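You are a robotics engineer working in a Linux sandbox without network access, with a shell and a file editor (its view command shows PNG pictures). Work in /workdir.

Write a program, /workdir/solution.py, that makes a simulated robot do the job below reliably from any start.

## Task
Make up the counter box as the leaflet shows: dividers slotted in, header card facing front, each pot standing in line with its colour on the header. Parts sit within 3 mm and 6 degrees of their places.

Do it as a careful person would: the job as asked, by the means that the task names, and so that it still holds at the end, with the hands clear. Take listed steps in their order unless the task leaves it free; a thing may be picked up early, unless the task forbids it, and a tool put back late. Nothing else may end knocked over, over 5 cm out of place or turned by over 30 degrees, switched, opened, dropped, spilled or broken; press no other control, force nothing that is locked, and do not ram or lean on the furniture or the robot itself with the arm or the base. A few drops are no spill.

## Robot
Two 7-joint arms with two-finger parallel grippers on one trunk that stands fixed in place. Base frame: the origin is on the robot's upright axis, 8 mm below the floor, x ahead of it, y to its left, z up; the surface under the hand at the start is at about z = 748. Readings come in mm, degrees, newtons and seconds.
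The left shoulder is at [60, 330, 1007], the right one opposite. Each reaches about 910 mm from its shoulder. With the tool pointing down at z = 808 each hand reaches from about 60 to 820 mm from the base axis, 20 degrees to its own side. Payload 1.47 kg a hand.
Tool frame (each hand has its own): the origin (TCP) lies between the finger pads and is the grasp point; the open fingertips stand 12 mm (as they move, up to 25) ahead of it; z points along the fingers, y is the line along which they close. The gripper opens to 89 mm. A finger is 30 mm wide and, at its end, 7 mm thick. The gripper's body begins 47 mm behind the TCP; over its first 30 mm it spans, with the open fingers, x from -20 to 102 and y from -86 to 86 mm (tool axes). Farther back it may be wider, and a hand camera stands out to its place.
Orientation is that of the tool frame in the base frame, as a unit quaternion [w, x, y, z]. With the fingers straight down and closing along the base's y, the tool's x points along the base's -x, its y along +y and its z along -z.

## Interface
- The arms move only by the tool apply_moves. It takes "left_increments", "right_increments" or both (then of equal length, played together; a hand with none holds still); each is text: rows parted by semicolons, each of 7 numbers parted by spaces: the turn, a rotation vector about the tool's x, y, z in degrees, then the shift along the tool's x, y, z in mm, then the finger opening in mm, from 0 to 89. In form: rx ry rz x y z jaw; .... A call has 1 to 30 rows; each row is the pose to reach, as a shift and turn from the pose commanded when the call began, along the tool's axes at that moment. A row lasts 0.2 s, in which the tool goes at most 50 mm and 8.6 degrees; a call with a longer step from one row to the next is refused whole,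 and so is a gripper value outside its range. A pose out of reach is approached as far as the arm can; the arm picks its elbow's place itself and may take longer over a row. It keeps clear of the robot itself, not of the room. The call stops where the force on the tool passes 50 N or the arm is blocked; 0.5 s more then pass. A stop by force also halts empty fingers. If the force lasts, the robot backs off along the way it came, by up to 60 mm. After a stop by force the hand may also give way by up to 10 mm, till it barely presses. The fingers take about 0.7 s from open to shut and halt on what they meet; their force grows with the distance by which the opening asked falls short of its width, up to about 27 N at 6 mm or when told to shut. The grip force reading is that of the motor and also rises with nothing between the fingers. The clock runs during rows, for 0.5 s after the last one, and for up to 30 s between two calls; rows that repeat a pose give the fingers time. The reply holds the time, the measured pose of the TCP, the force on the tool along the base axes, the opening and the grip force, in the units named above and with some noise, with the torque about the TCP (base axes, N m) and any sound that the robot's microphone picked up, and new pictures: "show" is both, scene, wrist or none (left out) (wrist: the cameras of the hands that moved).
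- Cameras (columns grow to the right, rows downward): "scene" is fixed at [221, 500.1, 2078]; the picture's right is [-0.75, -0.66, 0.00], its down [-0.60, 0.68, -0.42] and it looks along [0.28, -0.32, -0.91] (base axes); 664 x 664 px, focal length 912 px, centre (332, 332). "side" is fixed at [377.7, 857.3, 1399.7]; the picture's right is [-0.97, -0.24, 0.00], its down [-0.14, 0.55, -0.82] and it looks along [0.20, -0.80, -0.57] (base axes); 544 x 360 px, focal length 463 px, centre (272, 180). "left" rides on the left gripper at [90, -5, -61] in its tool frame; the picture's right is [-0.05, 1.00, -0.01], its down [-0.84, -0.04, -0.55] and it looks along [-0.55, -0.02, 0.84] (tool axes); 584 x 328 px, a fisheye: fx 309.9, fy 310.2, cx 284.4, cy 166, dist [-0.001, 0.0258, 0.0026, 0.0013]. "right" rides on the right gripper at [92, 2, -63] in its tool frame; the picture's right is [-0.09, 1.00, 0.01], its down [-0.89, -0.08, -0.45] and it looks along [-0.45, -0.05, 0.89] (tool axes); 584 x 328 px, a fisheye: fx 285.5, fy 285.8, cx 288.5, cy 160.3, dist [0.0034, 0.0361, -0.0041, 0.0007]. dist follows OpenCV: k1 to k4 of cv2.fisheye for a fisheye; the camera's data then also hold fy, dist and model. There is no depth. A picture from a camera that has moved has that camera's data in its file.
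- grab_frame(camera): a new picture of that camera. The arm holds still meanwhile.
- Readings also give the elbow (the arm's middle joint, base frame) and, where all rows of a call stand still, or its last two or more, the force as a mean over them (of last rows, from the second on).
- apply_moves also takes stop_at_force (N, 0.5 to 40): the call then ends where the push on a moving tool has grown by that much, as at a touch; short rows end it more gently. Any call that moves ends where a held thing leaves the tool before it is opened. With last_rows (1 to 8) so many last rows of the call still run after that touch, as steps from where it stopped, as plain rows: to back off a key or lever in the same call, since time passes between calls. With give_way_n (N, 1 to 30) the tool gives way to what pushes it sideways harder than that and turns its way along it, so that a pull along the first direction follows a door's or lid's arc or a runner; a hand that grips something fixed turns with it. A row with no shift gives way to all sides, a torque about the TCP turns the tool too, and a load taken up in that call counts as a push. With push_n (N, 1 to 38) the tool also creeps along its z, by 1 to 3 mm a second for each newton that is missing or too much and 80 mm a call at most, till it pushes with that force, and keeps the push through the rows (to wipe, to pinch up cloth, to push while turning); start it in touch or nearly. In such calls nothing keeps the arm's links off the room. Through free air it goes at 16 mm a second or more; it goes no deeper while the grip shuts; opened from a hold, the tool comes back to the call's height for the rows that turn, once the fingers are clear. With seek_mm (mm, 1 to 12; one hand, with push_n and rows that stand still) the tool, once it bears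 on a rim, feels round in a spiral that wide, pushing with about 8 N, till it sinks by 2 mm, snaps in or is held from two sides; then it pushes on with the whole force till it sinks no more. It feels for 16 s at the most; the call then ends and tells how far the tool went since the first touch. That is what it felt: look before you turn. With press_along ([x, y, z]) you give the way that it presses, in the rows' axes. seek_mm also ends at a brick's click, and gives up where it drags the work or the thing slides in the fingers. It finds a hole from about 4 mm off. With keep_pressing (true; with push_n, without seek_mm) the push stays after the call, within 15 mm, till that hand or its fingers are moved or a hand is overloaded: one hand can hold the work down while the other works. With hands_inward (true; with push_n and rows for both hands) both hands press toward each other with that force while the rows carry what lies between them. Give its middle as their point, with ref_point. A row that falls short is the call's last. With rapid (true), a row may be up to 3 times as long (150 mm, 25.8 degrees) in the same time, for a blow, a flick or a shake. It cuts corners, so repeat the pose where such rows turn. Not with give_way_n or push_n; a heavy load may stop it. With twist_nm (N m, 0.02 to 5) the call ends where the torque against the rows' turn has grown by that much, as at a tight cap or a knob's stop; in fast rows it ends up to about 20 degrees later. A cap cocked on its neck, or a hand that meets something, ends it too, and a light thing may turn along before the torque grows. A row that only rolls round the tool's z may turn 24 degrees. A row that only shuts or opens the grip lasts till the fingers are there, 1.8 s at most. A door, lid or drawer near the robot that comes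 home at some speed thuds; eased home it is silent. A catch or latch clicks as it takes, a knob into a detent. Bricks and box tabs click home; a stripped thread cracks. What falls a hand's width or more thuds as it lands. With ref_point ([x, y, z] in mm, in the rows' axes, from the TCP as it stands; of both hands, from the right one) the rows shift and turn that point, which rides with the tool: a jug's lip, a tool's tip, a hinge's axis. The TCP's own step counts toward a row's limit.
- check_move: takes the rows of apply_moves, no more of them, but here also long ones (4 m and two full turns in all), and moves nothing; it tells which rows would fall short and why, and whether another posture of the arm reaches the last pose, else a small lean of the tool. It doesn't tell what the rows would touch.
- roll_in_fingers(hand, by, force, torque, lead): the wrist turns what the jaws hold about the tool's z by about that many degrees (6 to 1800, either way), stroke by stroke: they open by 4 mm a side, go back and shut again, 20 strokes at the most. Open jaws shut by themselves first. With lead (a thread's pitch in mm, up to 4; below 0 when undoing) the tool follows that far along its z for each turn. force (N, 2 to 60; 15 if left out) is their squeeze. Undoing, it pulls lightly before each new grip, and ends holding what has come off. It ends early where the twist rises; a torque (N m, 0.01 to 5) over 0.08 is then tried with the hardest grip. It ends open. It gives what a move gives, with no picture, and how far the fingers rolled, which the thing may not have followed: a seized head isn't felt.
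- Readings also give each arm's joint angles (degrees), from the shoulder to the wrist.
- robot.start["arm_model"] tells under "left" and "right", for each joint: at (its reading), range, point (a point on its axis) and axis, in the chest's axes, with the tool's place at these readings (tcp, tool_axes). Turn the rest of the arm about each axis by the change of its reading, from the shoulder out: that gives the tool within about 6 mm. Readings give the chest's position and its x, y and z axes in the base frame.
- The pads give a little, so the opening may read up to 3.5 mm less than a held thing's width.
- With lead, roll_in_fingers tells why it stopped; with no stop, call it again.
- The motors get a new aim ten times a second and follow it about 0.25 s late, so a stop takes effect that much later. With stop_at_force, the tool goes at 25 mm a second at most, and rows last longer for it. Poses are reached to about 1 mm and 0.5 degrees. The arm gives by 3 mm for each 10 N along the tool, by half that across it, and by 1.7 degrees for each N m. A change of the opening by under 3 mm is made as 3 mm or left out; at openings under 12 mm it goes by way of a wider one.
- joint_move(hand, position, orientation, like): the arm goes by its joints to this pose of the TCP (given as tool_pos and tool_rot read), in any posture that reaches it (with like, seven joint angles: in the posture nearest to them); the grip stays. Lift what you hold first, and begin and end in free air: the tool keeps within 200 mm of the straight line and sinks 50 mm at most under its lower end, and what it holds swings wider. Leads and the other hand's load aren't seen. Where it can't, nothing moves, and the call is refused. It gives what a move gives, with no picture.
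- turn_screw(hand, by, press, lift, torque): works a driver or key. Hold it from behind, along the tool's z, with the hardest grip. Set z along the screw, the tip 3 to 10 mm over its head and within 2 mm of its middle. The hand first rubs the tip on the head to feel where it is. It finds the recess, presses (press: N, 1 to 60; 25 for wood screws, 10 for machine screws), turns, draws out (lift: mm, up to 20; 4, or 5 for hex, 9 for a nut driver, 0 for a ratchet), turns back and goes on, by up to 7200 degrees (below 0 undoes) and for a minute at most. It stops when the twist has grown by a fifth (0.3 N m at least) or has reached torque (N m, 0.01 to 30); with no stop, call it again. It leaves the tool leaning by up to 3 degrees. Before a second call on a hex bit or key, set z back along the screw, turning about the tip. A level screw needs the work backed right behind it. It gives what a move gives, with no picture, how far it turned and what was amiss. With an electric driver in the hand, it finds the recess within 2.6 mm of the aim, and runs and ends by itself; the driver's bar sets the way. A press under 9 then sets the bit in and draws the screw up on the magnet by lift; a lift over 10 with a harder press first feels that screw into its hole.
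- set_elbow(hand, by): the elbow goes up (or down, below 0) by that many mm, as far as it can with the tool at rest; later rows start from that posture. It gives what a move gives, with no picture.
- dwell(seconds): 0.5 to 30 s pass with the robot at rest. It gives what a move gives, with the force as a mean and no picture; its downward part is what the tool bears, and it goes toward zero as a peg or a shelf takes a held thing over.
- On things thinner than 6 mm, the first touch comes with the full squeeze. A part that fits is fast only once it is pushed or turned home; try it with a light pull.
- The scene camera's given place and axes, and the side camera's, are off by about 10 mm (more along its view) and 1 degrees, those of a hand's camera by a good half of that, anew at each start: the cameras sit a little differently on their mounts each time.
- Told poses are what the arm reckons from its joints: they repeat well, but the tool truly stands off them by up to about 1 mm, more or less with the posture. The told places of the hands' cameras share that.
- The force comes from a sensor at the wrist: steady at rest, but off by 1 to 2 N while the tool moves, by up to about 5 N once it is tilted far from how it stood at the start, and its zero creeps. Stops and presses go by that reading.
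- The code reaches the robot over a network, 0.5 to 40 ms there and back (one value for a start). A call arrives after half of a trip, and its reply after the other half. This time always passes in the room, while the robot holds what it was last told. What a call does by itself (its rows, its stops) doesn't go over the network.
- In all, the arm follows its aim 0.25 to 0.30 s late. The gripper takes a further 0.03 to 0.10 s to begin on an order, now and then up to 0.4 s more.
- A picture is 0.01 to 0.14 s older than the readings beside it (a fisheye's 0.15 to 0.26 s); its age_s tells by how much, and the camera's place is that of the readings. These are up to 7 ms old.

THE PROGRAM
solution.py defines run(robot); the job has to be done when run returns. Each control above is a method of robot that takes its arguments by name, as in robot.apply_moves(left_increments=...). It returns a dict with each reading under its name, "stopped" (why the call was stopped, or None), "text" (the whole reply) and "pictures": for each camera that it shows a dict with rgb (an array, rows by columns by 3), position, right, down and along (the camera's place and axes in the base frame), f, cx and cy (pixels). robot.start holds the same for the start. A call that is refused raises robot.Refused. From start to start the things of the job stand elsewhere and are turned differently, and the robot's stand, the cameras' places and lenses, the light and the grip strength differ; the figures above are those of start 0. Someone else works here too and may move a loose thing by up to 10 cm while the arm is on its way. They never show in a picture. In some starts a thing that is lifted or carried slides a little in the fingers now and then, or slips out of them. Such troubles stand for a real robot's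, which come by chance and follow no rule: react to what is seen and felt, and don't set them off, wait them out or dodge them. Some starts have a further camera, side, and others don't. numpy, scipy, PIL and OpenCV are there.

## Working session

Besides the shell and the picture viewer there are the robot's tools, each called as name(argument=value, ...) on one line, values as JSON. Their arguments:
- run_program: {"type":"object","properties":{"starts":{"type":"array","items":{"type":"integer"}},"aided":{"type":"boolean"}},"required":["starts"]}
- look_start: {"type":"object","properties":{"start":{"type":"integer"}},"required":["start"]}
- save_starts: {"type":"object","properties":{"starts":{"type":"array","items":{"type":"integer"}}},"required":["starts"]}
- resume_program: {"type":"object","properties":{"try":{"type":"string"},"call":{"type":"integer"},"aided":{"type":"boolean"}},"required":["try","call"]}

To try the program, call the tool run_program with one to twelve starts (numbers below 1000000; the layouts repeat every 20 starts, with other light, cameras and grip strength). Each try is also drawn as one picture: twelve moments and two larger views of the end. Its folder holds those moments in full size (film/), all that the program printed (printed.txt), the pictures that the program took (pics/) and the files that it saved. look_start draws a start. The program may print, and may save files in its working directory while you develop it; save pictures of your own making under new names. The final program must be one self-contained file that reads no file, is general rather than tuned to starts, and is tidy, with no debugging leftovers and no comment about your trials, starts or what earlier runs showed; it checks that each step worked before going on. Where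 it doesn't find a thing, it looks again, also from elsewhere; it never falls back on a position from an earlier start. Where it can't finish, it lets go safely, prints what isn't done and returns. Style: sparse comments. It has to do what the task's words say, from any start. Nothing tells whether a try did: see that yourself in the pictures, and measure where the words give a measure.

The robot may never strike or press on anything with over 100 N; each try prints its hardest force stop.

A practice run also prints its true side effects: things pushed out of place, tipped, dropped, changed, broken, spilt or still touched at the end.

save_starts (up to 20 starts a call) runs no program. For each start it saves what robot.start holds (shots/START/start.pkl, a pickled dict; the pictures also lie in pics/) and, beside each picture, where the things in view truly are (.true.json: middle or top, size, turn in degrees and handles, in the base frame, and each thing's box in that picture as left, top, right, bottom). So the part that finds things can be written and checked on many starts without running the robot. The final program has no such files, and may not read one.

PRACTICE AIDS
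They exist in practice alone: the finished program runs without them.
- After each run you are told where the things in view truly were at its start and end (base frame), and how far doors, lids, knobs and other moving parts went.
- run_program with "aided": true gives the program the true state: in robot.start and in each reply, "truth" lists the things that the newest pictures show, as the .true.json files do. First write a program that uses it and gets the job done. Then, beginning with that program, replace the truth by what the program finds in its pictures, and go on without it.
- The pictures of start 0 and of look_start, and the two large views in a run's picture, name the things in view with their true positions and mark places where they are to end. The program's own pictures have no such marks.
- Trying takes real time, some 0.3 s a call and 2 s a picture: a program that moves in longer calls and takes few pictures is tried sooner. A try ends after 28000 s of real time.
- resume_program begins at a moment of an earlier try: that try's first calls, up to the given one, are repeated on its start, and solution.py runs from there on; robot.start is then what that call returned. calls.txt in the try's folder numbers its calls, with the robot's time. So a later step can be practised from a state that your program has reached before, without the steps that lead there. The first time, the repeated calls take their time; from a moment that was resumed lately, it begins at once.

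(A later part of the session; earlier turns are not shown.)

```bash
cd /workdir && cat src/p8_cards.py
```

```text
# ---------------------------------------------------------------- dividers and header

class Rack:
    """The cards of one kind: finds them in their rack and draws them out."""

    def __init__(self, bench, kind):
        self.bench, self.kind = bench, kind
        self.base = Thing("rack", None, rack_bars(kind))
        self.waiting = {slot: Thing(kind.name, None, [kind.block], kind) for slot in kind.slots}
        self.fresh, self.misses = False, 0

    @property
    def parts(self):
        return [self.base, *self.waiting.values()]

    def others(self):
        return [thing for thing in (self.bench.box, *self.bench.things) if thing not in self.parts]

    def stand(self, pose):
        if self.base.pose is None:
            self.bench.things += self.parts
        self.base.pose = pose
        for slot, card in self.waiting.items():
            card.pose = pose.nudged(slot * EY)

    def find(self, views):
        """Searches the whole table, or round the place where the rack last stood."""
        last = self.base.pose
        if last:
            yaws, area = last.yaw + np.arange(-45, 46, 3), around(last.p, 130)
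        else:
            yaws, area = np.arange(30, 151, 3) if self.kind is HEADER else np.arange(0, 180, 3), self.bench.area
        pose = find_rack(views, self.kind, list(self.waiting), yaws, self.bench.table(), area, self.others())
        if pose:
            self.stand(pose)
        return pose is not None

    def adjust(self, views):
        """Follows a rack that has been nudged."""
        pose, sharpness = edge_search(views, self.base.pose, *rack_model(self.kind, self.waiting), (12, 12, 0, 0, 0, 6), self.others())
        if sharpness > 0.35:
            self.stand(pose)

    def sight(self, arm):
        """A fresh look at the rack from some way off, and from elsewhere if need be."""
        target, views = self.base.pose(self.kind.height / 2 * EZ), []
        for turned, distance in ((0, 300), (-30, 360), (30, 360)):
            views.append(self.bench.view_from(arm, target, 0.4 * arm.bearing(target) + turned, 28, distance))
            if self.find(views):
                return
        raise Trouble(f"the {self.kind.name} was not found in its rack")

    def next_card(self):
        return min(self.waiting.items(), key=lambda item: np.linalg.norm(item[1].pose.p - self.bench.box.pose.p))

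    def take(self, seat):
        bench, (slot, card) = self.bench, self.next_card()
        self.misses += 1
        arm = plan_card(bench, card, seat).arm
        if not self.fresh:
            bench.park(bench.other(arm))
            self.sight(arm)
        self.fresh = False
        grip = plan_card(bench, card, seat)
        arm = grip.arm
        if not bench.other(arm).aside:
            bench.park(bench.other(arm))
        bench.reach_out(arm, grip.poses(card.pose)[0], grip.jaw)
        view = bench.look(arm)
        edges, blocks = rack_model(self.kind, self.waiting)
        level = self.base.pose.shifted((bench.table(arm) + RACK_FLOOR - self.base.pose.p[2]) * EZ)
        pose, sharpness = edge_search([view], level, edges, blocks, (7 * (self.kind is SHORT), 6, 0, 0, 0, 3), self.others())
        print('      hover',round(sharpness,2),(level.inv()@pose).p,round((level.inv()@pose).yaw,1))  #DEV
        if sharpness < 0.3:
            raise Trouble(f"the {self.kind.name} is not where it was")
        self.stand(pose)
        ready, round_it, held, drawn = grip.poses(card.pose)
        arm.move(ready.towards(round_it, 0.4))
        if arm.feel(round_it, 6, 5) > 3:
            arm.move(ready)
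            raise Trouble(f"the fingers met something at the {self.kind.name}")
        if grip.tip:
            arm.move(held, step=5, angle=2.5, rest=1)
        if not arm.grip(card, grip.tool, 3):
            arm.set_jaw(grip.jaw)
            arm.move(drawn)
            raise Trouble(f"the fingers missed the {self.kind.name}")
        del self.waiting[slot]
        self.misses = 0
        arm.move(drawn, step=5)
        say(arm,'   drawn')  #DEV
        self.fresh = True


class Fitting:
    """Brings one card into one seat, from its rack or from wherever it has fallen."""

    def __init__(self, bench, racks, kind, seat):
        self.bench, self.racks, self.kind, self.seat = bench, racks, kind, seat
        self.card, self.known_hold = None, False

    @property
    def holder(self):
        return next((arm for arm in self.bench.arms if self.card and arm.load is self.card), None)

    def run(self):
        rack = self.racks[self.kind]
        if self.card is None or self.card in rack.waiting.values():
            slot, self.card = rack.next_card()
            if rack.misses < 2:
                rack.take(self.seat)
                self.known_hold = True
            else:
                del rack.waiting[slot]
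                rack.misses = 0
        if not self.holder and self.recover():
            return
        for _ in range(3):
            if self.known_hold and self.way_in():
                return self.slot_in(self.holder)
            self.regrip(self.holder)
        raise Trouble(f"no hand has the {self.kind.name} by its top edge")

    def way_in(self):
        arm = self.holder
        return plan_seat(self.bench, arm, self.card, self.seat, arm.hold.inv(), HALF_IN)[1]

    def post(self, helper, *hands):
        """Puts the idle hand where its camera sees the box and the card above it."""
        bench, target = self.bench, self.bench.box.pose(45 * EZ)
        liked = 110 if self.kind is SHORT else 135
        options = []
        for distance, tilt, yaw in itertools.product((290, 340, 390, 440), (68, 60), range(95, 146, 10)):
            pose = helper.eye_pose(target, bench.box.pose.yaw + helper.side * yaw, -tilt, distance)
            there = helper.aim.gap(pose)[0] < 3
            options.append((distance / 50 + abs(yaw - liked) / 15 - tilt / 10 - 2.5 * there, there, pose))
        for _, there, pose in sorted(options, key=lambda option: option[0]):
            points = pose(hand_points(OPEN))
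            if helper.slack(pose) > 15 and clearance(points, bench.obstacles()) > 20 and clearance(points, hands, 70) > 55:
                if not there:
                    bench.relocate(helper, pose, OPEN)
                helper.aside = "watching"
                return
        raise Trouble("the idle hand has no place to watch from")

    def watch(self, arm, box):
        """A picture from the idle hand, the step from the frame of `arm` to its own, and what may hide the card."""
        view = self.bench.look(self.bench.other(arm))
        across = self.bench.box_in(view) @ box.inv()
        return view, across, [replace(thing, pose=across @ thing.pose) for thing in (arm.hand, *self.bench.obstacles(self.card))]

    def slot_in(self, arm):
        bench, card, box, seat = self.bench, self.card, arm.box, self.way_in()
        for x, y in ((0, 0), (-1.2, 0), (0, 1.2), (0, -1.2), (1.5, 0), (-2.5, 0), (0, 2.4), (0, -2.4)):
            def tool(height):
                return box.nudged((x - (self.kind is SHORT), y, height)) @ seat @ arm.hold.inv()

            self.post(bench.other(arm), Thing("hand", tool(DEPTH + HOVER), arm.hand.blocks), arm.hand)
            bench.travel(arm, tool(DEPTH + HOVER))
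            card.pose, self.known_hold = arm.pose @ arm.hold, False
            box = bench.box_in(bench.look(arm))
            view, across, others = self.watch(arm, box)
            match, guess = CardMatch([view], self.kind, others), across @ card.pose
            pose = match.in_fingers(guess, arm.pinch, 1) or match.in_fingers(guess, arm.pinch, 2.5)
            if pose and max(pose.gap(guess)) > 2.5:
                arm.hold = (across @ arm.pose).inv() @ pose
                if not self.way_in():
                    raise Trouble(f"the {card.name} has slid too far in the fingers")
            arm.move(tool(DEPTH + 5), step=12, angle=3)
            arm.settle(tool(DEPTH + 5))
            short = arm.feel(tool(DEPTH - 8), 5, 2) or arm.feel(tool(5), 9, 5) or arm.feel(tool(-4), 9, 2)
            height = (box.inv() @ arm.pose @ arm.hold).p[2] + DEPTH
            say(arm,f'   inserted {short:.1f} {height:.1f}')  #DEV
            if height < 4 or height < HALF_IN and bench.crowding([tool(0)], 3, card) == np.inf:
                break
            arm.move(tool(DEPTH + HOVER), step=10)
        else:
            raise Trouble(f"the {card.name} would not go into its slot")
        arm.set_jaw(14)
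        card.pose, arm.load = box @ seat, None
        arm.move(arm.within_reach(arm.aim.shifted(60 * EZ)), step=15, rest=2)
        view, across, others = self.watch(arm, box)
        pose, sharpness = edge_search([view], across @ card.pose, card_edges(self.kind, 4), card.blocks, (0, 0, 6, 0, 3, 0), others)
        off = (across @ card.pose).inv() @ pose
        print('      seated',round(sharpness,2),off.p,round(off.tilt,1))  #DEV
        if max(height, off.p[2] + abs(off.R[2, 0]) * self.kind.length / 3) > 2.5 or sharpness < 0.25:
            self.press_home()

    def press_home(self):
        """Presses on the card's top edge with shut fingers, and feels that it is down."""
        bench, kind = self.bench, self.kind
        for x in (0,) if kind is SHORT else (-PITCH, PITCH):
            tools = [(arm, arm.box @ self.seat @ pinch_tool(x, 0, side, lean).shifted(kind.height * EZ), lean)
                     for arm in bench.arms for side in (0, 180) for lean in range(0, 41, 5)]
            _, (arm, tool) = cheapest([(min(arm.strain(tool), 99) + lean / 15 + 3 * bool(arm.aside), (arm, tool))
                                       for arm, tool, lean in tools], lambda _: 0)
            if not bench.other(arm).aside:
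                bench.park(bench.other(arm))
            bench.reach_out(arm, tool.shifted((HALF_IN + 8) * EZ), 0)
            arm.feel(tool.shifted(4 * EZ), 14, 4) or arm.feel(tool.shifted(-6 * EZ), 10, 2)
            height = arm.pose.p[2] - tool.p[2]
            say(arm,f'   pressed {height:.1f}')  #DEV
            arm.move(tool.shifted(50 * EZ), step=15)
            if height > 3.5:
                raise Trouble(f"the {kind.name} does not go right down")

    def locate(self):
        """Finds the loose card in pictures from both hands; gives the match."""
        bench, card, views = self.bench, self.card, []
        for distance in (200 + self.kind.length / 3, 400):
            target = np.r_[card.pose(self.kind.middle)[:2], bench.table() + 25]
            for arm in sorted(bench.arms, key=lambda arm: bool(arm.aside)):
                views += bench.views_round(arm, target, distance)
            for rack in self.racks.values():
                rack.adjust(views[::2])
            match = CardMatch(views, self.kind, bench.obstacles(card))
            pose = match.search(card.pose, bench.table())
            if pose:
                card.pose = pose
                print('   rescue: card at',pose(self.kind.middle).round(),round(pose.yaw),round(pose.tilt))  #DEV
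                return views
        raise Trouble(f"the {card.name} was not found again")

    def lay_flat(self, table):
        """A card that is seen all but flat on the table lies flat on it."""
        pose, middle = self.card.pose, self.kind.middle
        if pose(corners(self.kind.block))[:, 2].max() < table + 7.5:
            R = turn(np.degrees(np.cross(pose.R[:, 1], EZ)) * np.sign(pose.R[2, 1])) @ pose.R
            self.card.pose = Pose(np.r_[pose(middle)[:2], table + 1.5], R).nudged(-middle)

    def recover(self):
        """Picks the loose card up; tells whether it has turned out to sit in its seat instead."""
        bench, card = self.bench, self.card
        self.known_hold = self.racks[self.kind].fresh = False
        for _ in range(4):
            views = self.locate()
            seats = [bench.box.pose @ self.seat @ flip for flip in self.kind.flips]
            if any(np.all(np.array(card.pose.gap(seat)) < (6, 4)) for seat in seats):
                self.press_home()
                card.pose = seats[0]
                return True
            self.lay_flat(bench.table())
            cost, plan = plan_pickup(bench, card, card.pose)
            if plan:
                print('   rescue plan',plan[0].name,round(cost,1),'tips',plan[1](24*EZ).round(),'z',(card.pose@plan[1]).R[:,2],plan[2:])  #DEV
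                self.pick_up(views, *plan)
                return False
            self.drag()
        raise Trouble(f"the {card.name} cannot be picked up where it lies")

    def pick_up(self, views, arm, tool, skew, jaw, width):
        bench, card = self.bench, self.card
        bench.park(bench.other(arm))
        bench.relocate(arm, (card.pose @ tool).nudged(-45 * EZ), jaw)
        views = [view for view in views if view.arm is arm] + [bench.look(arm)] * 2
        was=card.pose  #DEV
        card.pose = CardMatch(views, self.kind, bench.obstacles(card)).polish(card.pose, np.repeat([1, 0], 3))
        self.lay_flat(bench.table(arm))
        print('      hover',card.pose.p-was.p)  #DEV
        bench.grasp(arm, card, tool, width, abs(skew) / 3)
        say(arm,'   gripped')  #DEV
        arm.square_up()
        arm.feel(arm.within_reach(arm.aim.shifted(45 * EZ)), 15, 5)
        say(arm,'   lifted')  #DEV

    def drag(self):
        plan = plan_drag(self.bench, self.card)
        if plan is None:
            raise Trouble(f"no hand can get at the {self.kind.name}")
        arm, tool, shift = plan
        print('   rescue drag',arm.name,tool.p,shift)  #DEV
        self.bench.park(self.bench.other(arm))
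        self.bench.relocate(arm, tool.shifted(30 * EZ), 0)
        arm.feel(tool.shifted(-15 * EZ), 4, 3)
        start = arm.pose.shifted(-1.2 * EZ)
        arm.move(start)
        say(arm,'   pressing')  #DEV
        arm.feel(start.shifted(shift), 12, 5)
        say(arm,'   dragged')  #DEV
        self.card.pose = self.card.pose.shifted(shift)
        arm.move(arm.within_reach(arm.aim.shifted(45 * EZ)), step=15)

    def inspect(self, giver):
        """The pose of the held card as the other hand sees it, from three sides."""
        bench, card, eye = self.bench, self.card, self.bench.other(giver)
        card.pose = giver.pose @ giver.hold
        middle, points = card.pose(self.kind.middle), card.pose(face_rows(self.kind)[:, :3])
        options, views = [], []
        for yaw, tilt, farther in itertools.product(range(-120, 121, 20), range(-70, 31, 20), (0, 50)):
            pose = eye.eye_pose(middle, yaw, tilt, 170 + self.kind.length / 3 + farther)
            camera = pose @ eye.lens
            options.append((in_air(eye, pose) + 5 * (1 - abs(camera.R[:, 2] @ card.pose.R[:, 1])) + farther / 40
                            + 8 * hidden_from(camera.p, points, [giver.hand]).mean(), pose))

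        def crowding(pose):
            if any((pose @ eye.lens).R[:, 2] @ view.camera.R[:, 2] > 0.85 for view in views):
                return np.inf
            near = clearance(pose(hand_points(OPEN)), [giver.hand, *bench.obstacles()], 40) < 35
            return np.inf if near or not wrists_apart(eye, pose, giver.pose) else 0.0

        for _ in range(3):
            _, pose = cheapest(options, crowding)
            if pose:
                bench.travel(eye, pose, OPEN)
                eye.aside = False
                views.append(bench.look(eye))
        match = CardMatch(views, self.kind, [giver.hand, *bench.obstacles(card)])
        pose = len(views) > 1 and match.in_fingers(card.pose, giver.pinch, 2, (3, 3, 2, 4 + giver.width / 5, 1.5, 3))
        if not pose:
            raise Trouble(f"the {card.name} is not seen in the hand")
        card.pose = match.right_way_round(pose, card.pose)
        giver.hold = giver.pose.inv() @ card.pose
        giver.square_up()

    def regrip(self, giver):
        """Shows the card to the other hand, which takes it by the top edge unless it is already held there."""
        bench, card, taker = self.bench, self.card, self.bench.other(giver)
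        bench.park(taker)
        bench.travel(giver, plan_show(bench, giver, [] if self.way_in() else top_grips(bench, giver, self.seat)))
        say(giver,'   showing')  #DEV
        self.inspect(giver)
        self.known_hold = True
        tool = not self.way_in() and plan_taking(taker, giver.pose, card.pose, top_grips(bench, giver, self.seat))[1]
        if not tool:
            return bench.withdraw(taker)
        bench.travel(taker, (card.pose @ tool).nudged(-40 * EZ), 24)
        bench.grasp(taker, card, tool, 3, 2)
        say(taker,'   taken over')  #DEV
        giver.release(card.pose, giver.width + 16, 60)
        bench.withdraw(giver)
```

```bash
cd /workdir && cat src/p9_pots.py src/pz_main.py; cat exp.py devrun.py x1.py ed.py rep.sh
```

```text
# ---------------------------------------------------------------- pots

CELLS = {(column, row): np.array([row * ROW, (2 - column) * PITCH, -DEPTH]) for column in range(5) for row in (1, -1)}
NEAT = 1.6


class Pots:
    """Finds the pots and stands each in a cell of its colour."""

    def __init__(self, bench):
        self.bench, self.order = bench, None

    @property
    def all(self):
        return [thing for thing in self.bench.things if thing.blocks is POT]

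    def missing(self):
        return [colour for colour in HUES if sum(pot.kind == colour for pot in self.all) < 2]

    def find(self, views):
        bench, box = self.bench, self.bench.box.pose
        bench.things = [thing for thing in bench.things if thing.blocks is not POT]
        for colour in HUES:
            bench.things += find_pots(views, colour, box, bench.area, bench.obstacles()[1:])
        for cell in CELLS.values():
            if (len(self.missing()) == 1 and self.is_free(cell)
                    and upturned_pot(views, box(cell), bench.obstacles()[1:])):
                colour = self.missing()[0]
                bench.things.append(Thing(f"{colour} pot", box.nudged(cell + POT_HEIGHT * EZ, 180 * EX), POT, colour))

    def is_free(self, cell, *but):
        axis = self.bench.box.pose([cell + 25 * EZ, cell + 55 * EZ])
        return clearance(axis, [pot for pot in self.all if pot not in but]) > POT_RADIUS

    def stands(self, pot):
        return pot.pose.R[2, 2] > 0.98 and abs(pot.pose.p[2] - ground(self.bench.box.pose, pot.pose.p)[2]) < 6

    def cell_of(self, pot):
        """The cell that the pot is in or over, if any."""
        at = self.bench.box.pose.inv()(pot.pose(POT_HEIGHT / 2 * EZ))
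        if np.all(np.abs(at[:2]) < LINER_OUT + 5):
            return min(CELLS, key=lambda key: np.linalg.norm(CELLS[key] - at))
        return None

    def is_home(self, pot):
        key = self.cell_of(pot)
        return key is not None and self.stands(pot) and self.order[key[0]] == pot.kind

    def plan(self, pots):
        """Arm, pot, cell and grip for the one that is easiest to deal with; None if there is no way."""
        bench, options = self.bench, []
        for arm, pot in itertools.product(bench.arms, pots):
            keys = [self.cell_of(pot)] if self.is_home(pot) else [(self.order.index(pot.kind), row) for row in (1, -1)]
            key = next((key for key in keys if self.is_free(CELLS[key], pot)), None)
            if key:
                jaw = POT_LOOSE if self.cell_of(pot) else POT_JAW
                cost, tool = plan_pot(bench, arm, pot, bench.box.pose(CELLS[key]), jaw)
                options.append((cost + 1.5 * bool(arm.aside), (arm, pot, CELLS[key], tool, jaw)))
        return cheapest(options, lambda _: 0)[1]

    def take(self, arm, pot, tool, jaw):
        bench = self.bench
        _, pose = best_turn(bench, arm, pot, ground(arm.box, pot.pose.p), tool, jaw)
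        if pose is None:
            raise Trouble(f"the hand cannot get at the {pot.name}")
        bench.park(bench.other(arm))
        bench.reach_out(arm, (pose @ tool).nudged(-35 * EZ), jaw)
        seen = fit_pot(bench.look(arm), pose, pot.kind, (12, 12, 0, 0, 0))
        print('      hover',seen and seen.p-pose.p)  #DEV
        if seen is None:
            raise Trouble(f"the {pot.name} is not where it was")
        pot.pose = Pose(seen.p, pose.R)
        bench.grasp(arm, pot, tool, 37)

    def put(self, arm, cell):
        """Stands the held pot in the cell; gives how far from its middle it is seen to be."""
        bench, pot = self.bench, arm.load
        _, place = best_turn(bench, arm, pot, bench.box.pose(cell), arm.hold.inv(), POT_LOOSE)
        if place is None:
            raise Trouble(f"the hand cannot get at the cell for the {pot.name}")
        if self.cell_of(pot):
            arm.move(arm.aim.shifted((DEPTH + 5) * EZ), step=10)
        bench.travel(arm, Pose(arm.box(cell + (POT_HEIGHT + 10) * EZ), place.R) @ arm.hold.inv())
        view = bench.look(arm)
        pot.pose = arm.pose @ arm.hold
        seen = fit_pot(view, pot.pose, pot.kind, (10, 1, 9, 0, 14))
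        if seen: d=pot.pose.inv()@seen; print('      in hand',d.p,rotvec(d.R))  #DEV
        else: print('      in hand: not seen')  #DEV
        if seen:
            arm.hold = arm.pose.inv() @ seen
        bench.set_down(arm, Pose(bench.box_in(view)(cell), place.R), DEPTH + 4, POT_LOOSE)
        return self.offset([bench.look(arm)], pot)

    def offset(self, views, pot, boxes=None):
        """How far the pot stands from the middle of its cell."""
        cell, offsets = CELLS[self.cell_of(pot)], []
        for view, box in zip(views, boxes or map(self.bench.box_in, views)):
            seen = fit_pot(view, box @ Pose(cell), pot.kind, (7, 7, 0, 0, 0), self.bench.obstacles(pot)[1:])
            if seen:
                offsets.append(box.inv()(seen.p) - cell)
        print('      placed',pot.name,*offsets)  #DEV
        if not offsets:
            raise Trouble(f"the {pot.name} is not seen standing in its cell")
        pot.pose = Pose(self.bench.box.pose(cell + np.median(offsets, axis=0)))
        return np.linalg.norm(np.median(offsets, axis=0))

    def bring(self, pots):
        """Puts one of these standing pots in its cell; False if none can be taken there."""
        for attempt in range(3):
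            plan = self.plan(pots)
            if plan is None:
                return attempt > 0
            arm, pot, cell, tool, jaw = plan
            print('  pot',arm.name,pot.name,cell[:2])  #DEV
            self.take(arm, pot, tool, jaw)
            if self.put(arm, cell) < NEAT:
                break
            pots = [pot]
        return True

    def look_closely(self, pot):
        bench, middle = self.bench, pot.pose(POT_HEIGHT / 2 * EZ)
        views = bench.views_round(bench.arms[int(middle[1] < 0)], middle, 210)
        lid = pot.pose(48 * EZ)
        seeds = [pot.pose] * 8 + [Pose(lid - R @ (48 * EZ), R) for R in ALL_WAYS]
        pot.pose, likeness = match_pot(views, pot.kind, Pose(ground(bench.box.pose, lid)), seeds, bench.obstacles(pot)[1:])
        if likeness < 0.5:
            raise Trouble(f"the {pot.name} is not where it was")
        return views

    def rescue(self, pot):
        """Takes a pot from however it lies to a free spot on the table; False if there is no way."""
        bench, views = self.bench, self.look_closely(pot)
        plan = plan_rescue(bench, pot)
        if plan is None:
            return False
        arm, tool, jaw = plan
        bench.park(bench.other(arm))
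        bench.relocate(arm, (pot.pose @ tool).nudged(-45 * EZ), jaw)
        views += [bench.look(arm)] * 2
        pose, likeness = match_pot(views, pot.kind, None, [pot.pose] * 4, bench.obstacles(pot)[1:])
        if likeness < 0.5 or np.linalg.norm((pose @ tool).p - (pot.pose @ tool).p) > 10:
            raise Trouble(f"the {pot.name} is not where it was")
        pot.pose = pose
        bench.grasp(arm, pot, tool, 36)
        arm.feel(arm.within_reach(arm.aim.shifted(40 * EZ)), 12, 5)
        self.rest(arm)
        return True

    def rest(self, arm):
        _, place = plan_rest(self.bench, arm, arm.load, arm.hold.inv())
        if place is None:
            raise Trouble(f"there is no room to set the {arm.load.name} down")
        self.bench.travel(arm, place.shifted(FREE_AIR * EZ) @ arm.hold.inv())
        self.bench.set_down(arm, place, 15, POT_WIDE)

    def make_room(self, pot):
        """Moves the nearest neighbour that can be moved."""
        def distance(other):
            return np.linalg.norm(other.pose(30 * EZ) - pot.pose(30 * EZ))

        near = sorted((other for other in self.all if other is not pot and distance(other) < 100), key=distance)
        return any(self.rescue(other) for other in near)

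    def advance(self):
        """One step on: fallen pots leave the box first, those on the table wait until there is room."""
        left = sorted((pot for pot in self.all if not self.is_home(pot)), key=lambda pot: -pot.pose(29 * EZ)[2])
        astray = [pot for pot in left if self.cell_of(pot) and not self.stands(pot)]
        if not astray and self.bring([pot for pot in left if self.stands(pot)]):
            return
        if not any(map(self.rescue, astray or left)) and not any(map(self.make_room, astray or left)):
            raise Trouble(f"no hand can get at the {(astray or left)[0].name}")

    def fill(self):
        bench = self.bench
        for _ in range(25):
            if not all(map(self.is_home, self.all)):
                self.advance()
        if self.missing() or not all(map(self.is_home, self.all)):
            raise Trouble("not all pots are in the box")
        views = bench.views_round(bench.arms[int(bench.box.pose.p[1] < 0)], bench.box.pose.p, 250)
        boxes = [bench.box_in(view) for view in views]
        for pot in [pot for pot in self.all if self.offset(views, pot, boxes) > NEAT + 0.5]:
            if not self.bring([pot]):
                raise Trouble(f"the {pot.name} cannot be set straight")


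# ---------------------------------------------------------------- the job

class Job:
    def __init__(self, robot):
        self.bench = Bench(robot)
        self.racks = {kind: Rack(self.bench, kind) for kind in (HEADER, SHORT, LONG)}
        self.pots = Pots(self.bench)

    def survey(self):
        """Finds everything that is loose, with more pictures from elsewhere if some of it does not show."""
        bench, views = self.bench, []
        for arm in sorted(bench.arms, key=lambda arm: bool(arm.aside)):
            views += bench.views_round(arm, bench.box.pose.p, 270) if arm.box else bench.calibrate(arm)
            views += bench.overview(arm)
        for shift in (90, -90, None):
            found = [not rack.waiting or rack.find(views) for rack in self.racks.values()]
            self.pots.find(views)
            if shift is None or all(found) and not self.pots.missing():
                break
            views += [view for arm in bench.arms for view in bench.overview(arm, shift)]
        if not all(rack.base.pose for rack in self.racks.values()):
            raise Trouble("not all cards were found")
        header = self.racks[HEADER]
        self.pots.order = self.pots.order or read_header(views, header.base.pose, header.others())

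    def free_hands(self):
        for arm in self.bench.arms:
            if arm.load and arm.load.blocks is POT:
                self.pots.rest(arm)

    def persist(self, step, tries):
        """After a mishap, takes stock and has another go."""
        for attempt in range(tries):
            try:
                if attempt:
                    self.free_hands()
                    if step != self.survey and not any(arm.load for arm in self.bench.arms):
                        self.survey()
                return step()
            except Trouble as trouble:
                print('TROUBLE',trouble)  #DEV
                if attempt == tries - 1:
                    raise

    def fitting(self, kind, x, y, yaw):
        return Fitting(self.bench, self.racks, kind, flat_pose(x, y, -DEPTH, yaw)).run

    def steps(self):
        yield "finding the box", self.bench.find_box, 1
        yield "finding the parts", self.survey, 2
        yield "the long divider", self.fitting(LONG, 0, 0, 90), 8
        for number, y in enumerate(LONG.notches[::-1], 1):
            yield f"short divider {number}", self.fitting(SHORT, 0, y, 0), 8
        yield "the pots", self.pots.fill, 10
        yield "the header card", self.fitting(HEADER, CHANNEL, 0, 90), 8
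        yield "the last check of the pots", self.pots.fill, 3

    def run(self):
        for name, step, tries in self.steps():
            self.persist(step, tries)
        for arm in self.bench.arms:
            self.bench.park(arm)


def run(robot):
    Job(robot).run()
import sys,pickle,glob
sys.path.insert(0,'/workdir')
for f in sorted(glob.glob('/workdir/src/p*.py')):
    exec(compile(open(f).read(),f,'exec'),globals())
np.set_printoptions(precision=2,suppress=True,linewidth=200)
LOG=[]
def say(a,tag=''):
    r=a.reply; p=a.pose
    extra={k:v for k,v in r.items() if not k.startswith(('left_','right_','chest')) and k not in('text','clock','stopped','truth','pictures','arm_model') and 'allow a turn' not in k and not k.startswith('stopped')}
    print(tag,a.name[0],r['clock'],p.p,'err',p.p-a.aim.p,'F',a.read('wrist_force'),'T',a.read('torque'),'gap',a.gap,a.read('finger_force'),'slack %.0f'%a.slack(p),[int(j) for j in a.read('joint angles')],(r['stopped'] or '')[:90],extra or '')
def snap(robot,cam,tag='',arms=()):
    r=robot.grab_frame(camera=cam); p=dict(r['pictures'][cam]); p.update(tag=tag,cam=cam,truth=r.get('truth'),arms={a.name:(a.pose.p,a.pose.R,a.gap) for a in arms}); LOG.append(p); return p
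def truth(robot,name,cam='side'):
    t=snap(robot,cam,name)['truth']
    print('   TRUTH',name,[([int(c) for c in x['centre']],x['yaw'],x['tilt'],x['foot_top_z']) for x in t if name in x['name']])
def save(): pickle.dump(LOG,open('log.pkl','wb'))
import sys,traceback,contextlib,zlib
sys.path.insert(0,'/workdir')
import exp
from exp import *
def say(a,tag=''):
    r=a.reply; print(tag,a.name[0],'t',r['clock'],'F',a.read('wrist_force'),'gap',a.gap,'slack %.0f'%a.slack(a.pose),[int(j) for j in a.read('joint angles')],(r['stopped'] or '')[:70])
exp.say=say
class Spy:
    """counts calls, reports stops and sounds"""
    def __init__(s,robot): s._r=robot; s.n=0; s.start=robot.start; s.Refused=robot.Refused; s.truth=None
    def __getattr__(s,k):
        f=getattr(s._r,k)
        def g(**kw):
            s.n+=1; r=f(**kw); s.truth=r.get('truth') or s.truth
            st=r.get('stopped') or ''
            odd={k:v for k,v in r.items() if not k.startswith(('left_','right_','chest','stopped')) and k not in('taken','text','clock','truth','pictures','arm_model') and 'allow a turn' not in k}
            if (st and 'as much as was asked' not in st) or odd: print('   ## call',s.n,k,r.get('clock'),st[:160],str(odd)[:240])
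            return r
        return g
SEEN=[]
def watch(b,T):
    """prints true changes: held things against the believed hold, and things that stand somewhere new"""
    for t in T:
        c=np.array(t['centre']); held=False
        for a in b.arms:
            if a.load and a.load.name.split()[0]==t['name'].split()[0]:
                h=POT_HEIGHT if a.load.blocks is POT else a.load.kind.height
                P=a.pose@a.hold; d=P.inv()(c)-h/2*EZ
                if np.linalg.norm(d)<17:
                    held=True
                    if np.linalg.norm(d)>2.6 or t['tilt']>1: print('   TRUE hold',t['name'],d.round(1),'tilt',t['tilt'])
        if held: continue
        same=[u for u in SEEN if u['name']==t['name']]
        if not any(np.linalg.norm(c-u['centre'])<2.5 and abs(u['tilt']-t['tilt'])<2 for u in same):
            l=b.box.pose.inv()(c)
            if b.arms[1].box and len(same)>=(4 if 'short' in t['name'] else 2 if 'pot' in t['name'] else 1) and (np.any(np.abs(l[:2])>(66,135)) or t['tilt']>2 or t['foot_top_z'][0]>b.table()+10):
                print('   TRUE new',t['name'],c,'yaw',t['yaw'],'tilt',t['tilt'],t['foot_top_z'],'in box',l.round())
            SEEN.append(t)
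def score(robot):
    T={}
    for cam in('scene',):
        for t in robot.grab_frame(camera=cam).get('truth') or []: T[t['name'],tuple(t['centre'])]=t
    T=list(T.values()); S=[t for t in T if 'short' in t['name']]; Lg=[t for t in T if 'long' in t['name']]
    if not Lg: return ''
    from score import judge
    return judge(T)
def look(self,arm):
    r=self.robot.grab_frame(camera=arm.name); p=dict(r['pictures'][arm.name]); fr=sys._getframe(1)
    tag=fr.f_code.co_name; tag=fr.f_back.f_code.co_name if tag=='view_from' else tag
    q=dict(p); q['rgb']=cv2.imencode('.png',p['rgb'])[1]
    q.update(tag=tag,cam=arm.name,call=self.robot.n,truth=r.get('truth'),arms={a.name:(a.pose.p,a.pose.R,a.gap) for a in self.arms},mount=arm.mount.copy(),box=arm.box and (arm.box.p,arm.box.R),
      things=[(t.name,t.pose.p,t.pose.R) for t in self.things],hold={a.name:(a.hold.p,a.hold.R) for a in self.arms if a.load},joints=arm.read('joint angles'))
    print('   pic',len(LOG),tag,arm.name[0],'call',self.robot.n,'t',arm.reply['clock'],[int(j) for j in q['joints']]); LOG.append(q)
    if r.get('truth'): watch(self,r['truth'])
    return View(p,arm)
Bench.look=look
def dev(robot,main):
    with open('out.txt','w',buffering=1) as f:
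      with contextlib.redirect_stdout(f):
        try: main(Spy(robot)); end='END ok'
        except BaseException as e: traceback.print_exc(file=f); end='END '+repr(e)[:200]
        end+=' '+score(robot); print(end)
    print(end)
    LOG.append(dict(tag='meta',cam='',start=dict(robot.start))); save()
from devrun import *
import os
_glide=Arm.glide
CH=dict(p=lambda thing:0); rng=np.random.default_rng(0)
def glide(self,path,jaw=None,rest=0):
    """test rig: lets go of the load somewhere on the way"""
    if not self.load or len(path)<6 or rng.random()>=CH['p'](self.load): return _glide(self,path,jaw,rest)
    thing,self.load=self.load,None; n=int(rng.integers(3,len(path)+1))
    rows=self.rows(path[1:n:2]+[path[n-1]]); self.play(rows[:-1]+[(rows[-1][0],self.width+14)]*2); self.set_jaw(0)
    print('TEST drop',thing.name); raise Dropped(thing,self.pose@self.hold)
Arm.glide=glide
def seed(robot):
    global rng
    rng=np.random.default_rng(zlib.crc32(robot.start['pictures']['scene']['rgb'].tobytes()))
def main(robot):
    seed(robot); job=Job(robot); b=job.bench
    x=[t['centre'][0] for t in robot.start['truth'] if 'long' in t['name']][0]
    if x in(748,806,754,737):
        n=[0]
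        def p(t):
            n[0]+=t.blocks is POT; return t.blocks is POT and n[0] in(3,7,11,15)
        CH['p']=p; return job.run()
    b.find_box(); job.survey()
    seats=[(job.long,flat_pose(0,0,-DEPTH,90))]+[(job.short,flat_pose(0,y,-DEPTH,0)) for y in LONG.notches[::-1]]
    k=int(rng.choice([0,0,1,2,3]))
    for c,s in seats[:k]: c.fit(s)
    CH['p']=lambda t:1
    for c,s in seats[k:k+1+(k==0)]+[(job.header,flat_pose(CHANNEL,0,-DEPTH,90))]:
        try: c.fit(s)
        except Dropped as e:
            at=e.thing.pose.p*[1,1,0]+(b.table()+25)*EZ; a=b.arms[int(at[1]<0)]; print('DROPPED',e.thing.name,len(LOG),at)
            b.views_round(a,at,300); b.views_round(b.other(a),at,300); b.things.remove(e.thing)
def sub(f,a,b):
    p='/workdir/src/'+f+'.py'; s=open(p).read(); assert s.count(a)==1,(f,s.count(a),a); open(p,'w').write(s.replace(a,b))
def between(f,a,b,new):
    p='/workdir/src/'+f+'.py'; s=open(p).read(); i=s.index(a); j=s.index(b,i+1) if b else len(s); open(p,'w').write(s[:i]+new+s[j:])
#!/bin/bash
for d in runs/$1_start*; do echo "== $d  inserts: $(grep inserted $d/out.txt | awk '{printf "%s ",$3}')"; grep "TRUE\|##\|tight\|refus\|TROUBLE\|TEST\|Error\|rescue\|press" $d/out.txt | uniq | cut -c1-${2:-120} | sed 's/^ *//;s/; the commanded.*//;s/stopped in //;s/ bolt pot//;s/apply_moves //'; done
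```

```bash
cd /workdir && cat t8.py; echo ------; cat t20.py; echo ------; cat lg.py; echo -----; cat score.py; echo ----; cat t19.py
```

```text
from lg import *
B=pickle.load(open('tmp/boxes.pkl','rb'))
for s in range(20):
    d,T=load(s); b=Bench(FR(d)); box=b.box.pose=flat_pose(*B[s]); table=b.table()
    for a in b.arms: a.box=box
    for t in T:
        c=t['centre']; n=t['name']
        if 'pot' in n: b.things.append(Thing(n,flat_pose(c[0],c[1],table,0),POT,n.split()[0]))
        else:
            k=[k for k in(LONG,SHORT,HEADER) if k.name==n][0]
            b.things.append(Thing(n,flat_pose(c[0],c[1],table+6,t['yaw']+180*(k is HEADER)),[k.block],k))
    print(s,len(b.things)); t0=time.time()
    def do(card,seat):
        try: g=plan_card(b,card,seat)
        except Trouble as e: print('   !!!',e)
        card.pose=box@seat
    do([t for t in b.things if t.kind is LONG][0],flat_pose(0,0,-DEPTH,90))
    so=sys.stdout; sys.stdout=open('tmp/o.txt','w')
    for c,y in zip([t for t in b.things if t.kind is SHORT],LONG.notches[::-1]): do(c,flat_pose(0,y,-DEPTH,0))
    sys.stdout.close(); sys.stdout=so; print(open('tmp/o.txt').read().split('\n')[0], open('tmp/o.txt').read().count('!!!'))
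    t1=time.time(); o=''; used={c:0 for c in HUES}
    for p in sorted([t for t in b.things if t.blocks is POT],key=lambda t:t.pose.p[0]):
        k=list(HUES).index(p.kind); place=box(((1-2*used[p.kind])*ROW,(2-k)*PITCH,-DEPTH)); used[p.kind]+=1
        r=[plan_pot(b,a,p,place)[0] for a in b.arms]; o+=f' {p.kind[:2]} {r[0]:.1f}/{r[1]:.1f}'; p.pose=Pose(place)
    print('  ',o); t2=time.time()
    do([t for t in b.things if t.kind is HEADER][0],flat_pose(CHANNEL,0,-DEPTH,90))
print(t1-t0,t2-t1,time.time()-t2)
------
"""stray cards in the logged pictures"""
from lg import *
ims=[]
def racks(b,L,i):
    R=[Pose(p,R) for n,p,R in L.L[i]['things'] if n=='rack']
    return [Thing('rack',P,rack_bars(k)) for P,k in zip(R,(HEADER,SHORT,LONG))]
cases=[]
for run in ('015_start12','015_start15','015_start17','015_start18'):
    for l in open(f'runs/{run}/out.txt'):
        if l.startswith('DROPPED'): i=int(l.split()[3]); cases.append((run,' '.join(l.split()[1:3]),list(range(i,i+6)),np.array(l[l.index('[')+1:-2].split(),float)))
cases.append(('015_start2','header card',[178,179,180,184,185,186],np.array([780,90,790])))
for run,name,ids,at in cases:
    L=Log(run); b=L.bench(ids[0])[0]; V=[L.view(i) for i in ids]
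    card=min([t for t in b.things if t.name==name],key=lambda t:np.linalg.norm((t.pose.p-at)[:2])); k=card.kind
    b.things+=racks(b,L,ids[0]); t0=time.time()
    for r,kk in zip(b.things[-3:],(HEADER,SHORT,LONG)):
        sl=[s for s in kk.slots for t in b.things if t.kind is kk and t is not card and np.linalg.norm(t.pose.p-r.pose(s*EY))<3]
        p,sh=edge_search(V[::2],r.pose,*rack_model(kk,sl),(12,12,0,0,0,6),[b.box,card]); print('   rack',round(sh,2),(r.pose.inv()@p).p[:2].round(1),end='')
        if sh>.25: r.pose=p
    print()
    m=CardMatch(V,k,b.obstacles(card)); t1=time.time()
    P,lk=m.search(card.pose,b.table()) or card.pose,0
    T=[t for i in ids for t in L.L[i]['truth'] if t['name']==name and clearance(np.array([t['centre']]),[u for u in b.things if u is not card and u.kind is k])>3][0]
    G=[Pose(T['centre'],turn((T['yaw']+f)*EZ)@turn(s*T['tilt']*EX)).nudged(-k.middle) for s in(1,-1) for f in(0,180)]
    G,lg_=m.best(G,(2,2,2,2,2,2),k.middle,1.5); print('   at truth',round(lg_,2),*m.sums(np.array([G.p,P.p]),np.array([G.R,P.R]),1.0),G(k.middle)-T['centre'],'lines',''.join('X' if np.abs(np.abs(G.inv()(np.array(l))[:,2]-k.height/2)-k.height/2).max()<5 and np.abs(G.inv()(np.array(l))[:,1]).max()<5 else '.' for l in m.lines(card.pose(k.middle),b.table())))
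    print(run,name,round(lk,2),P(k.middle).round(1),round(P.yaw),round(P.tilt),'true',T['centre'],T['yaw'],T['tilt'],'%.1f %.1f s'%(t1-t0,time.time()-t1))
    ims.append(crop(V[1],P(m.rows[:,:3])))
sheet(ims,3)
------
from st import *
import time,types
class FR:
    def __init__(s,d): s.start=d
def load_log(run):
    L=pickle.load(open(f'/workdir/runs/{run}/log.pkl','rb')); meta=L[-1]; rb=FR(meta['start'])
    arms={h:Arm(rb,h) for h in('left','right')}
    V=[]
    for p in L[:-1]:
        if p['cam'] in arms:
            a=arms[p['cam']]; pp,R,g=p['arms'][a.name]; q=Rotation.from_matrix(R).as_quat()
            a.reply={f'{a.name}_tool_pos':pp,f'{a.name}_tool_rot':[q[3],*q[:3]],f'{a.name}_finger_gap':g}
            v=View(p,a)
        else: v=View(p)
        v.tag=p['tag']; v.cam=p['cam']; v.log=p; V.append(v)
    return V,arms,meta
def draw(v,pts,scale=2,col=(255,0,255),im=None,uv=False):
    if im is None: im=cv2.resize(v.rgb[...,::-1].astype(np.uint8),None,fx=scale,fy=scale,interpolation=cv2.INTER_CUBIC)
    for u in (pts if uv else v.project(pts)):
        if np.abs(u).max()<2000: cv2.circle(im,tuple(np.rint(((u+.5)*scale-.5)*16).astype(int)),14,col,-1,cv2.LINE_AA,4)
    return im
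def crop(v,pts,pts2=None,size=440):
    uv=v.project(pts); c=(uv.min(0)+uv.max(0))/2; sc=int(np.clip(size/(np.ptp(uv,axis=0).max()+25),1,6)); im=draw(v,pts,sc)
    if pts2 is not None: draw(v,pts2,sc,(0,255,0),im)
    return cv2.getRectSubPix(im,(size,size*2//3),tuple(c*sc))
def sheet(ims,n=2,name='tmp/a.png'):
    h=max(i.shape[0] for i in ims); w=max(i.shape[1] for i in ims)
    ims=[np.pad(i,((0,h-i.shape[0]),(0,w-i.shape[1]),(0,0))) for i in ims]; ims+=[ims[0]*0]*(-len(ims)%n)
    cv2.imwrite('/workdir/'+name,np.vstack([np.hstack(ims[i:i+n]) for i in range(0,len(ims),n)]))

KINDS={k.name:k for k in(LONG,SHORT,HEADER)}
class Log:
    def __init__(s,run):
        s.L=pickle.load(open((glob.glob(f'/workdir/runs/{run}/log.pkl') or glob.glob(f'/workdir/runs/{run}*/log.pkl'))[0],'rb')); s.start=s.L[-1]['start']
    def __len__(s): return len(s.L)-1
    def bench(s,i):
        p=dict(s.L[i]); p['rgb']=cv2.imdecode(p['rgb'],1); b=Bench(FR(s.start))
        for a in b.arms:
            pp,R,g=p['arms'][a.name]; q=Rotation.from_matrix(R).as_quat()
            a.reply={f'{a.name}_tool_pos':pp,f'{a.name}_tool_rot':[q[3],*q[:3]],f'{a.name}_finger_gap':g}
            if a.name in p['hold']: a.hold=Pose(*p['hold'][a.name])
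            later=[q for q in s.L[i:-1] if q['cam']==a.name and q['box']] or [q for q in s.L[:-1] if q['cam']==a.name and q['box']]
            if later: a.mount=later[0]['mount']; a.box=b.box.pose=Pose(*later[0]['box'])
            if a.name==p['cam']: arm=a
        for n,pp,R in p['things']:
            if n in KINDS: b.things.append(Thing(n,Pose(pp,R),[KINDS[n].block],KINDS[n]))
            elif 'pot' in n: b.things.append(Thing(n,Pose(pp,R),POT,n.split()[0]))
        v=View(p,arm); v.tag=p['tag']; v.truth=p['truth']
        return b,v
    def view(s,i): return s.bench(i)[1]
    def img(s,i,scale=1.5):
        v=s.view(i); im=draw(v,np.zeros((0,3)),scale); cv2.putText(im,f'{i} {v.tag} {v.arm.name}',(3,14),0,.5,(0,255,255)); return im
if __name__=='__main__':
    L=Log(sys.argv[1]); ids=[int(i) for i in sys.argv[2:]]; sheet([L.img(i,1.4 if len(ids)<7 else 1) for i in ids],2 if len(ids)<7 else 3)
-----
import numpy as np,re,sys
def judge(T):
    """errors of the true end state against the layout that the dividers give"""
    S=sorted([np.array(t['centre']) for t in T if 'short' in t['name']],key=lambda c:-c[1]); L=[t for t in T if 'long' in t['name']]
    if len(S)!=4 or not L: return 'incomplete'
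    S=np.array(S); o=S.mean(0); ey=(S[0]-S[3])*3+(S[1]-S[2]); ey[2]=0; ey/=np.linalg.norm(ey); ex=np.array([ey[1],-ey[0],0]); R=np.array([ex,ey,[0,0,1]])
    z=np.median([*S[:,2],L[0]['centre'][2]]); o[2]=z
    out={}
    def add(k,t,place,extra=0):
        d=R@(np.array(t['centre'])-o)-place; out.setdefault(k,[]).append((float(np.linalg.norm(d)),t.get('tilt',0)))
    for t in T:
        n=t['name']; l=R@(np.array(t['centre'])-o)
        if 'long' in n: add('long',t,[0,0,0])
        elif 'short' in n: add('short',t,[0,min((-79.5,-26.5,26.5,79.5),key=lambda y:abs(y-l[1])),0])
        elif 'head' in n: add('head',t,[60,0,43.5])
        elif 'pot' in n: add('pot',t,[26.5*np.sign(l[0]),(2-['red','gold','green','blue','purple'].index(n.split()[0]))*53,10])
    ok=len(out.get('pot',[]))==10 and 'head' in out and all(d<3 and a<6 for v in out.values() for d,a in v)
    return ('GOOD ' if ok else 'BAD ')+' '.join(f"{k} {max(d for d,a in v):.1f}"+(f"/{max(a for d,a in v)}deg" if max(a for d,a in v) else '') for k,v in out.items())+f" pots {len(out.get('pot',[]))}"
if __name__=='__main__':
    for line in sys.stdin:
        T=[dict(name=m[0].strip(),centre=[float(v) for v in m[1].split(',')]) for m in re.findall(r'([a-z ]+) middle \[([^\]]*)\]',line)]
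        if T: print(judge(T))
----
"""in-hand measure on logged helper pictures"""
from lg import *
import io,contextlib
rng=np.random.default_rng(0); E={}; bad=[]
for d in sorted(glob.glob('runs/01[3-9]*/log.pkl')):
    run=d.split('/')[1]
    if len(sys.argv)>1 and run not in sys.argv[1:]: continue
    L=Log(run)
    for i in range(len(L)):
        q=L.L[i]
        if q['tag']!='measure' or not q['hold']: continue
        b,v=L.bench(i); arm=b.other(v.arm); guess=arm.pose@arm.hold
        card=min([t for t in b.things if isinstance(t.kind,Kind)],key=lambda t:t.pose.gap(guess)[0]); k=card.kind
        T=[t for t in q['truth'] if t['name']==k.name and np.linalg.norm(t['centre']-guess(k.middle))<30]
        if not T: continue
        with contextlib.redirect_stdout(io.StringIO()): across=b.box_in(v)@arm.box.inv()
        others=[Thing(t.name,across@t.pose,t.blocks) for t in (b.box,arm.hand,*b.things) if t is not card]
        t0=time.time(); m=CardMatch([v],k,others); pinch=arm.hold.inv()(tip_depth(3)*EZ); res=[]
        for n in range(3):
            g=across@guess
            if n: g=res[0][0].nudged(pinch+rng.uniform(-8,8,3)*[1,0,1],rng.uniform(-8,8)*EY).nudged(-pinch)
            seeds=[g.nudged(pinch+(x,0,z),a*EY).nudged(-pinch) for x in(-7,0,7) for z in(-8,-4,0,4,8) for a in np.linspace(-9,9,7)]
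            res.append(m.best(seeds,(3,0,2,0,1.5,0),pinch,1.5))
        P=across.inv()@res[0][0]; e=P.R.T@(P(k.middle)-T[0]['centre']); sp=max(np.linalg.norm(r[0](k.middle)-res[0][0](k.middle))+r[0].gap(res[0][0])[1] for r in res)
        dd=guess.inv()@P; E.setdefault(k.name,[]).append([e[0],e[2],P.tilt-T[0]['tilt'],sp,res[0][1],dd(k.middle)[0],dd(k.middle)[2]-k.height/2,rotvec(dd.R)[1]])
        if sp>1.5 or np.abs(e).max()>3 or abs(P.tilt-T[0]['tilt'])>1.5: print(run,i,k.name,e.round(1),round(P.tilt,1),T[0]['tilt'],'spread %.1f'%sp,[round(float(r[1]),2) for r in res],'%.1fs'%(time.time()-t0)); bad.append(crop(v,res[0][0](m.rows[:,:3]),(across@guess)(m.rows[:,:3])))
for k,v in E.items():
    v=np.array(v); print(k,len(v)); print(np.percentile(v,[0,10,50,90,100],axis=0).round(2))
if bad: sheet(bad[:9],3)
```

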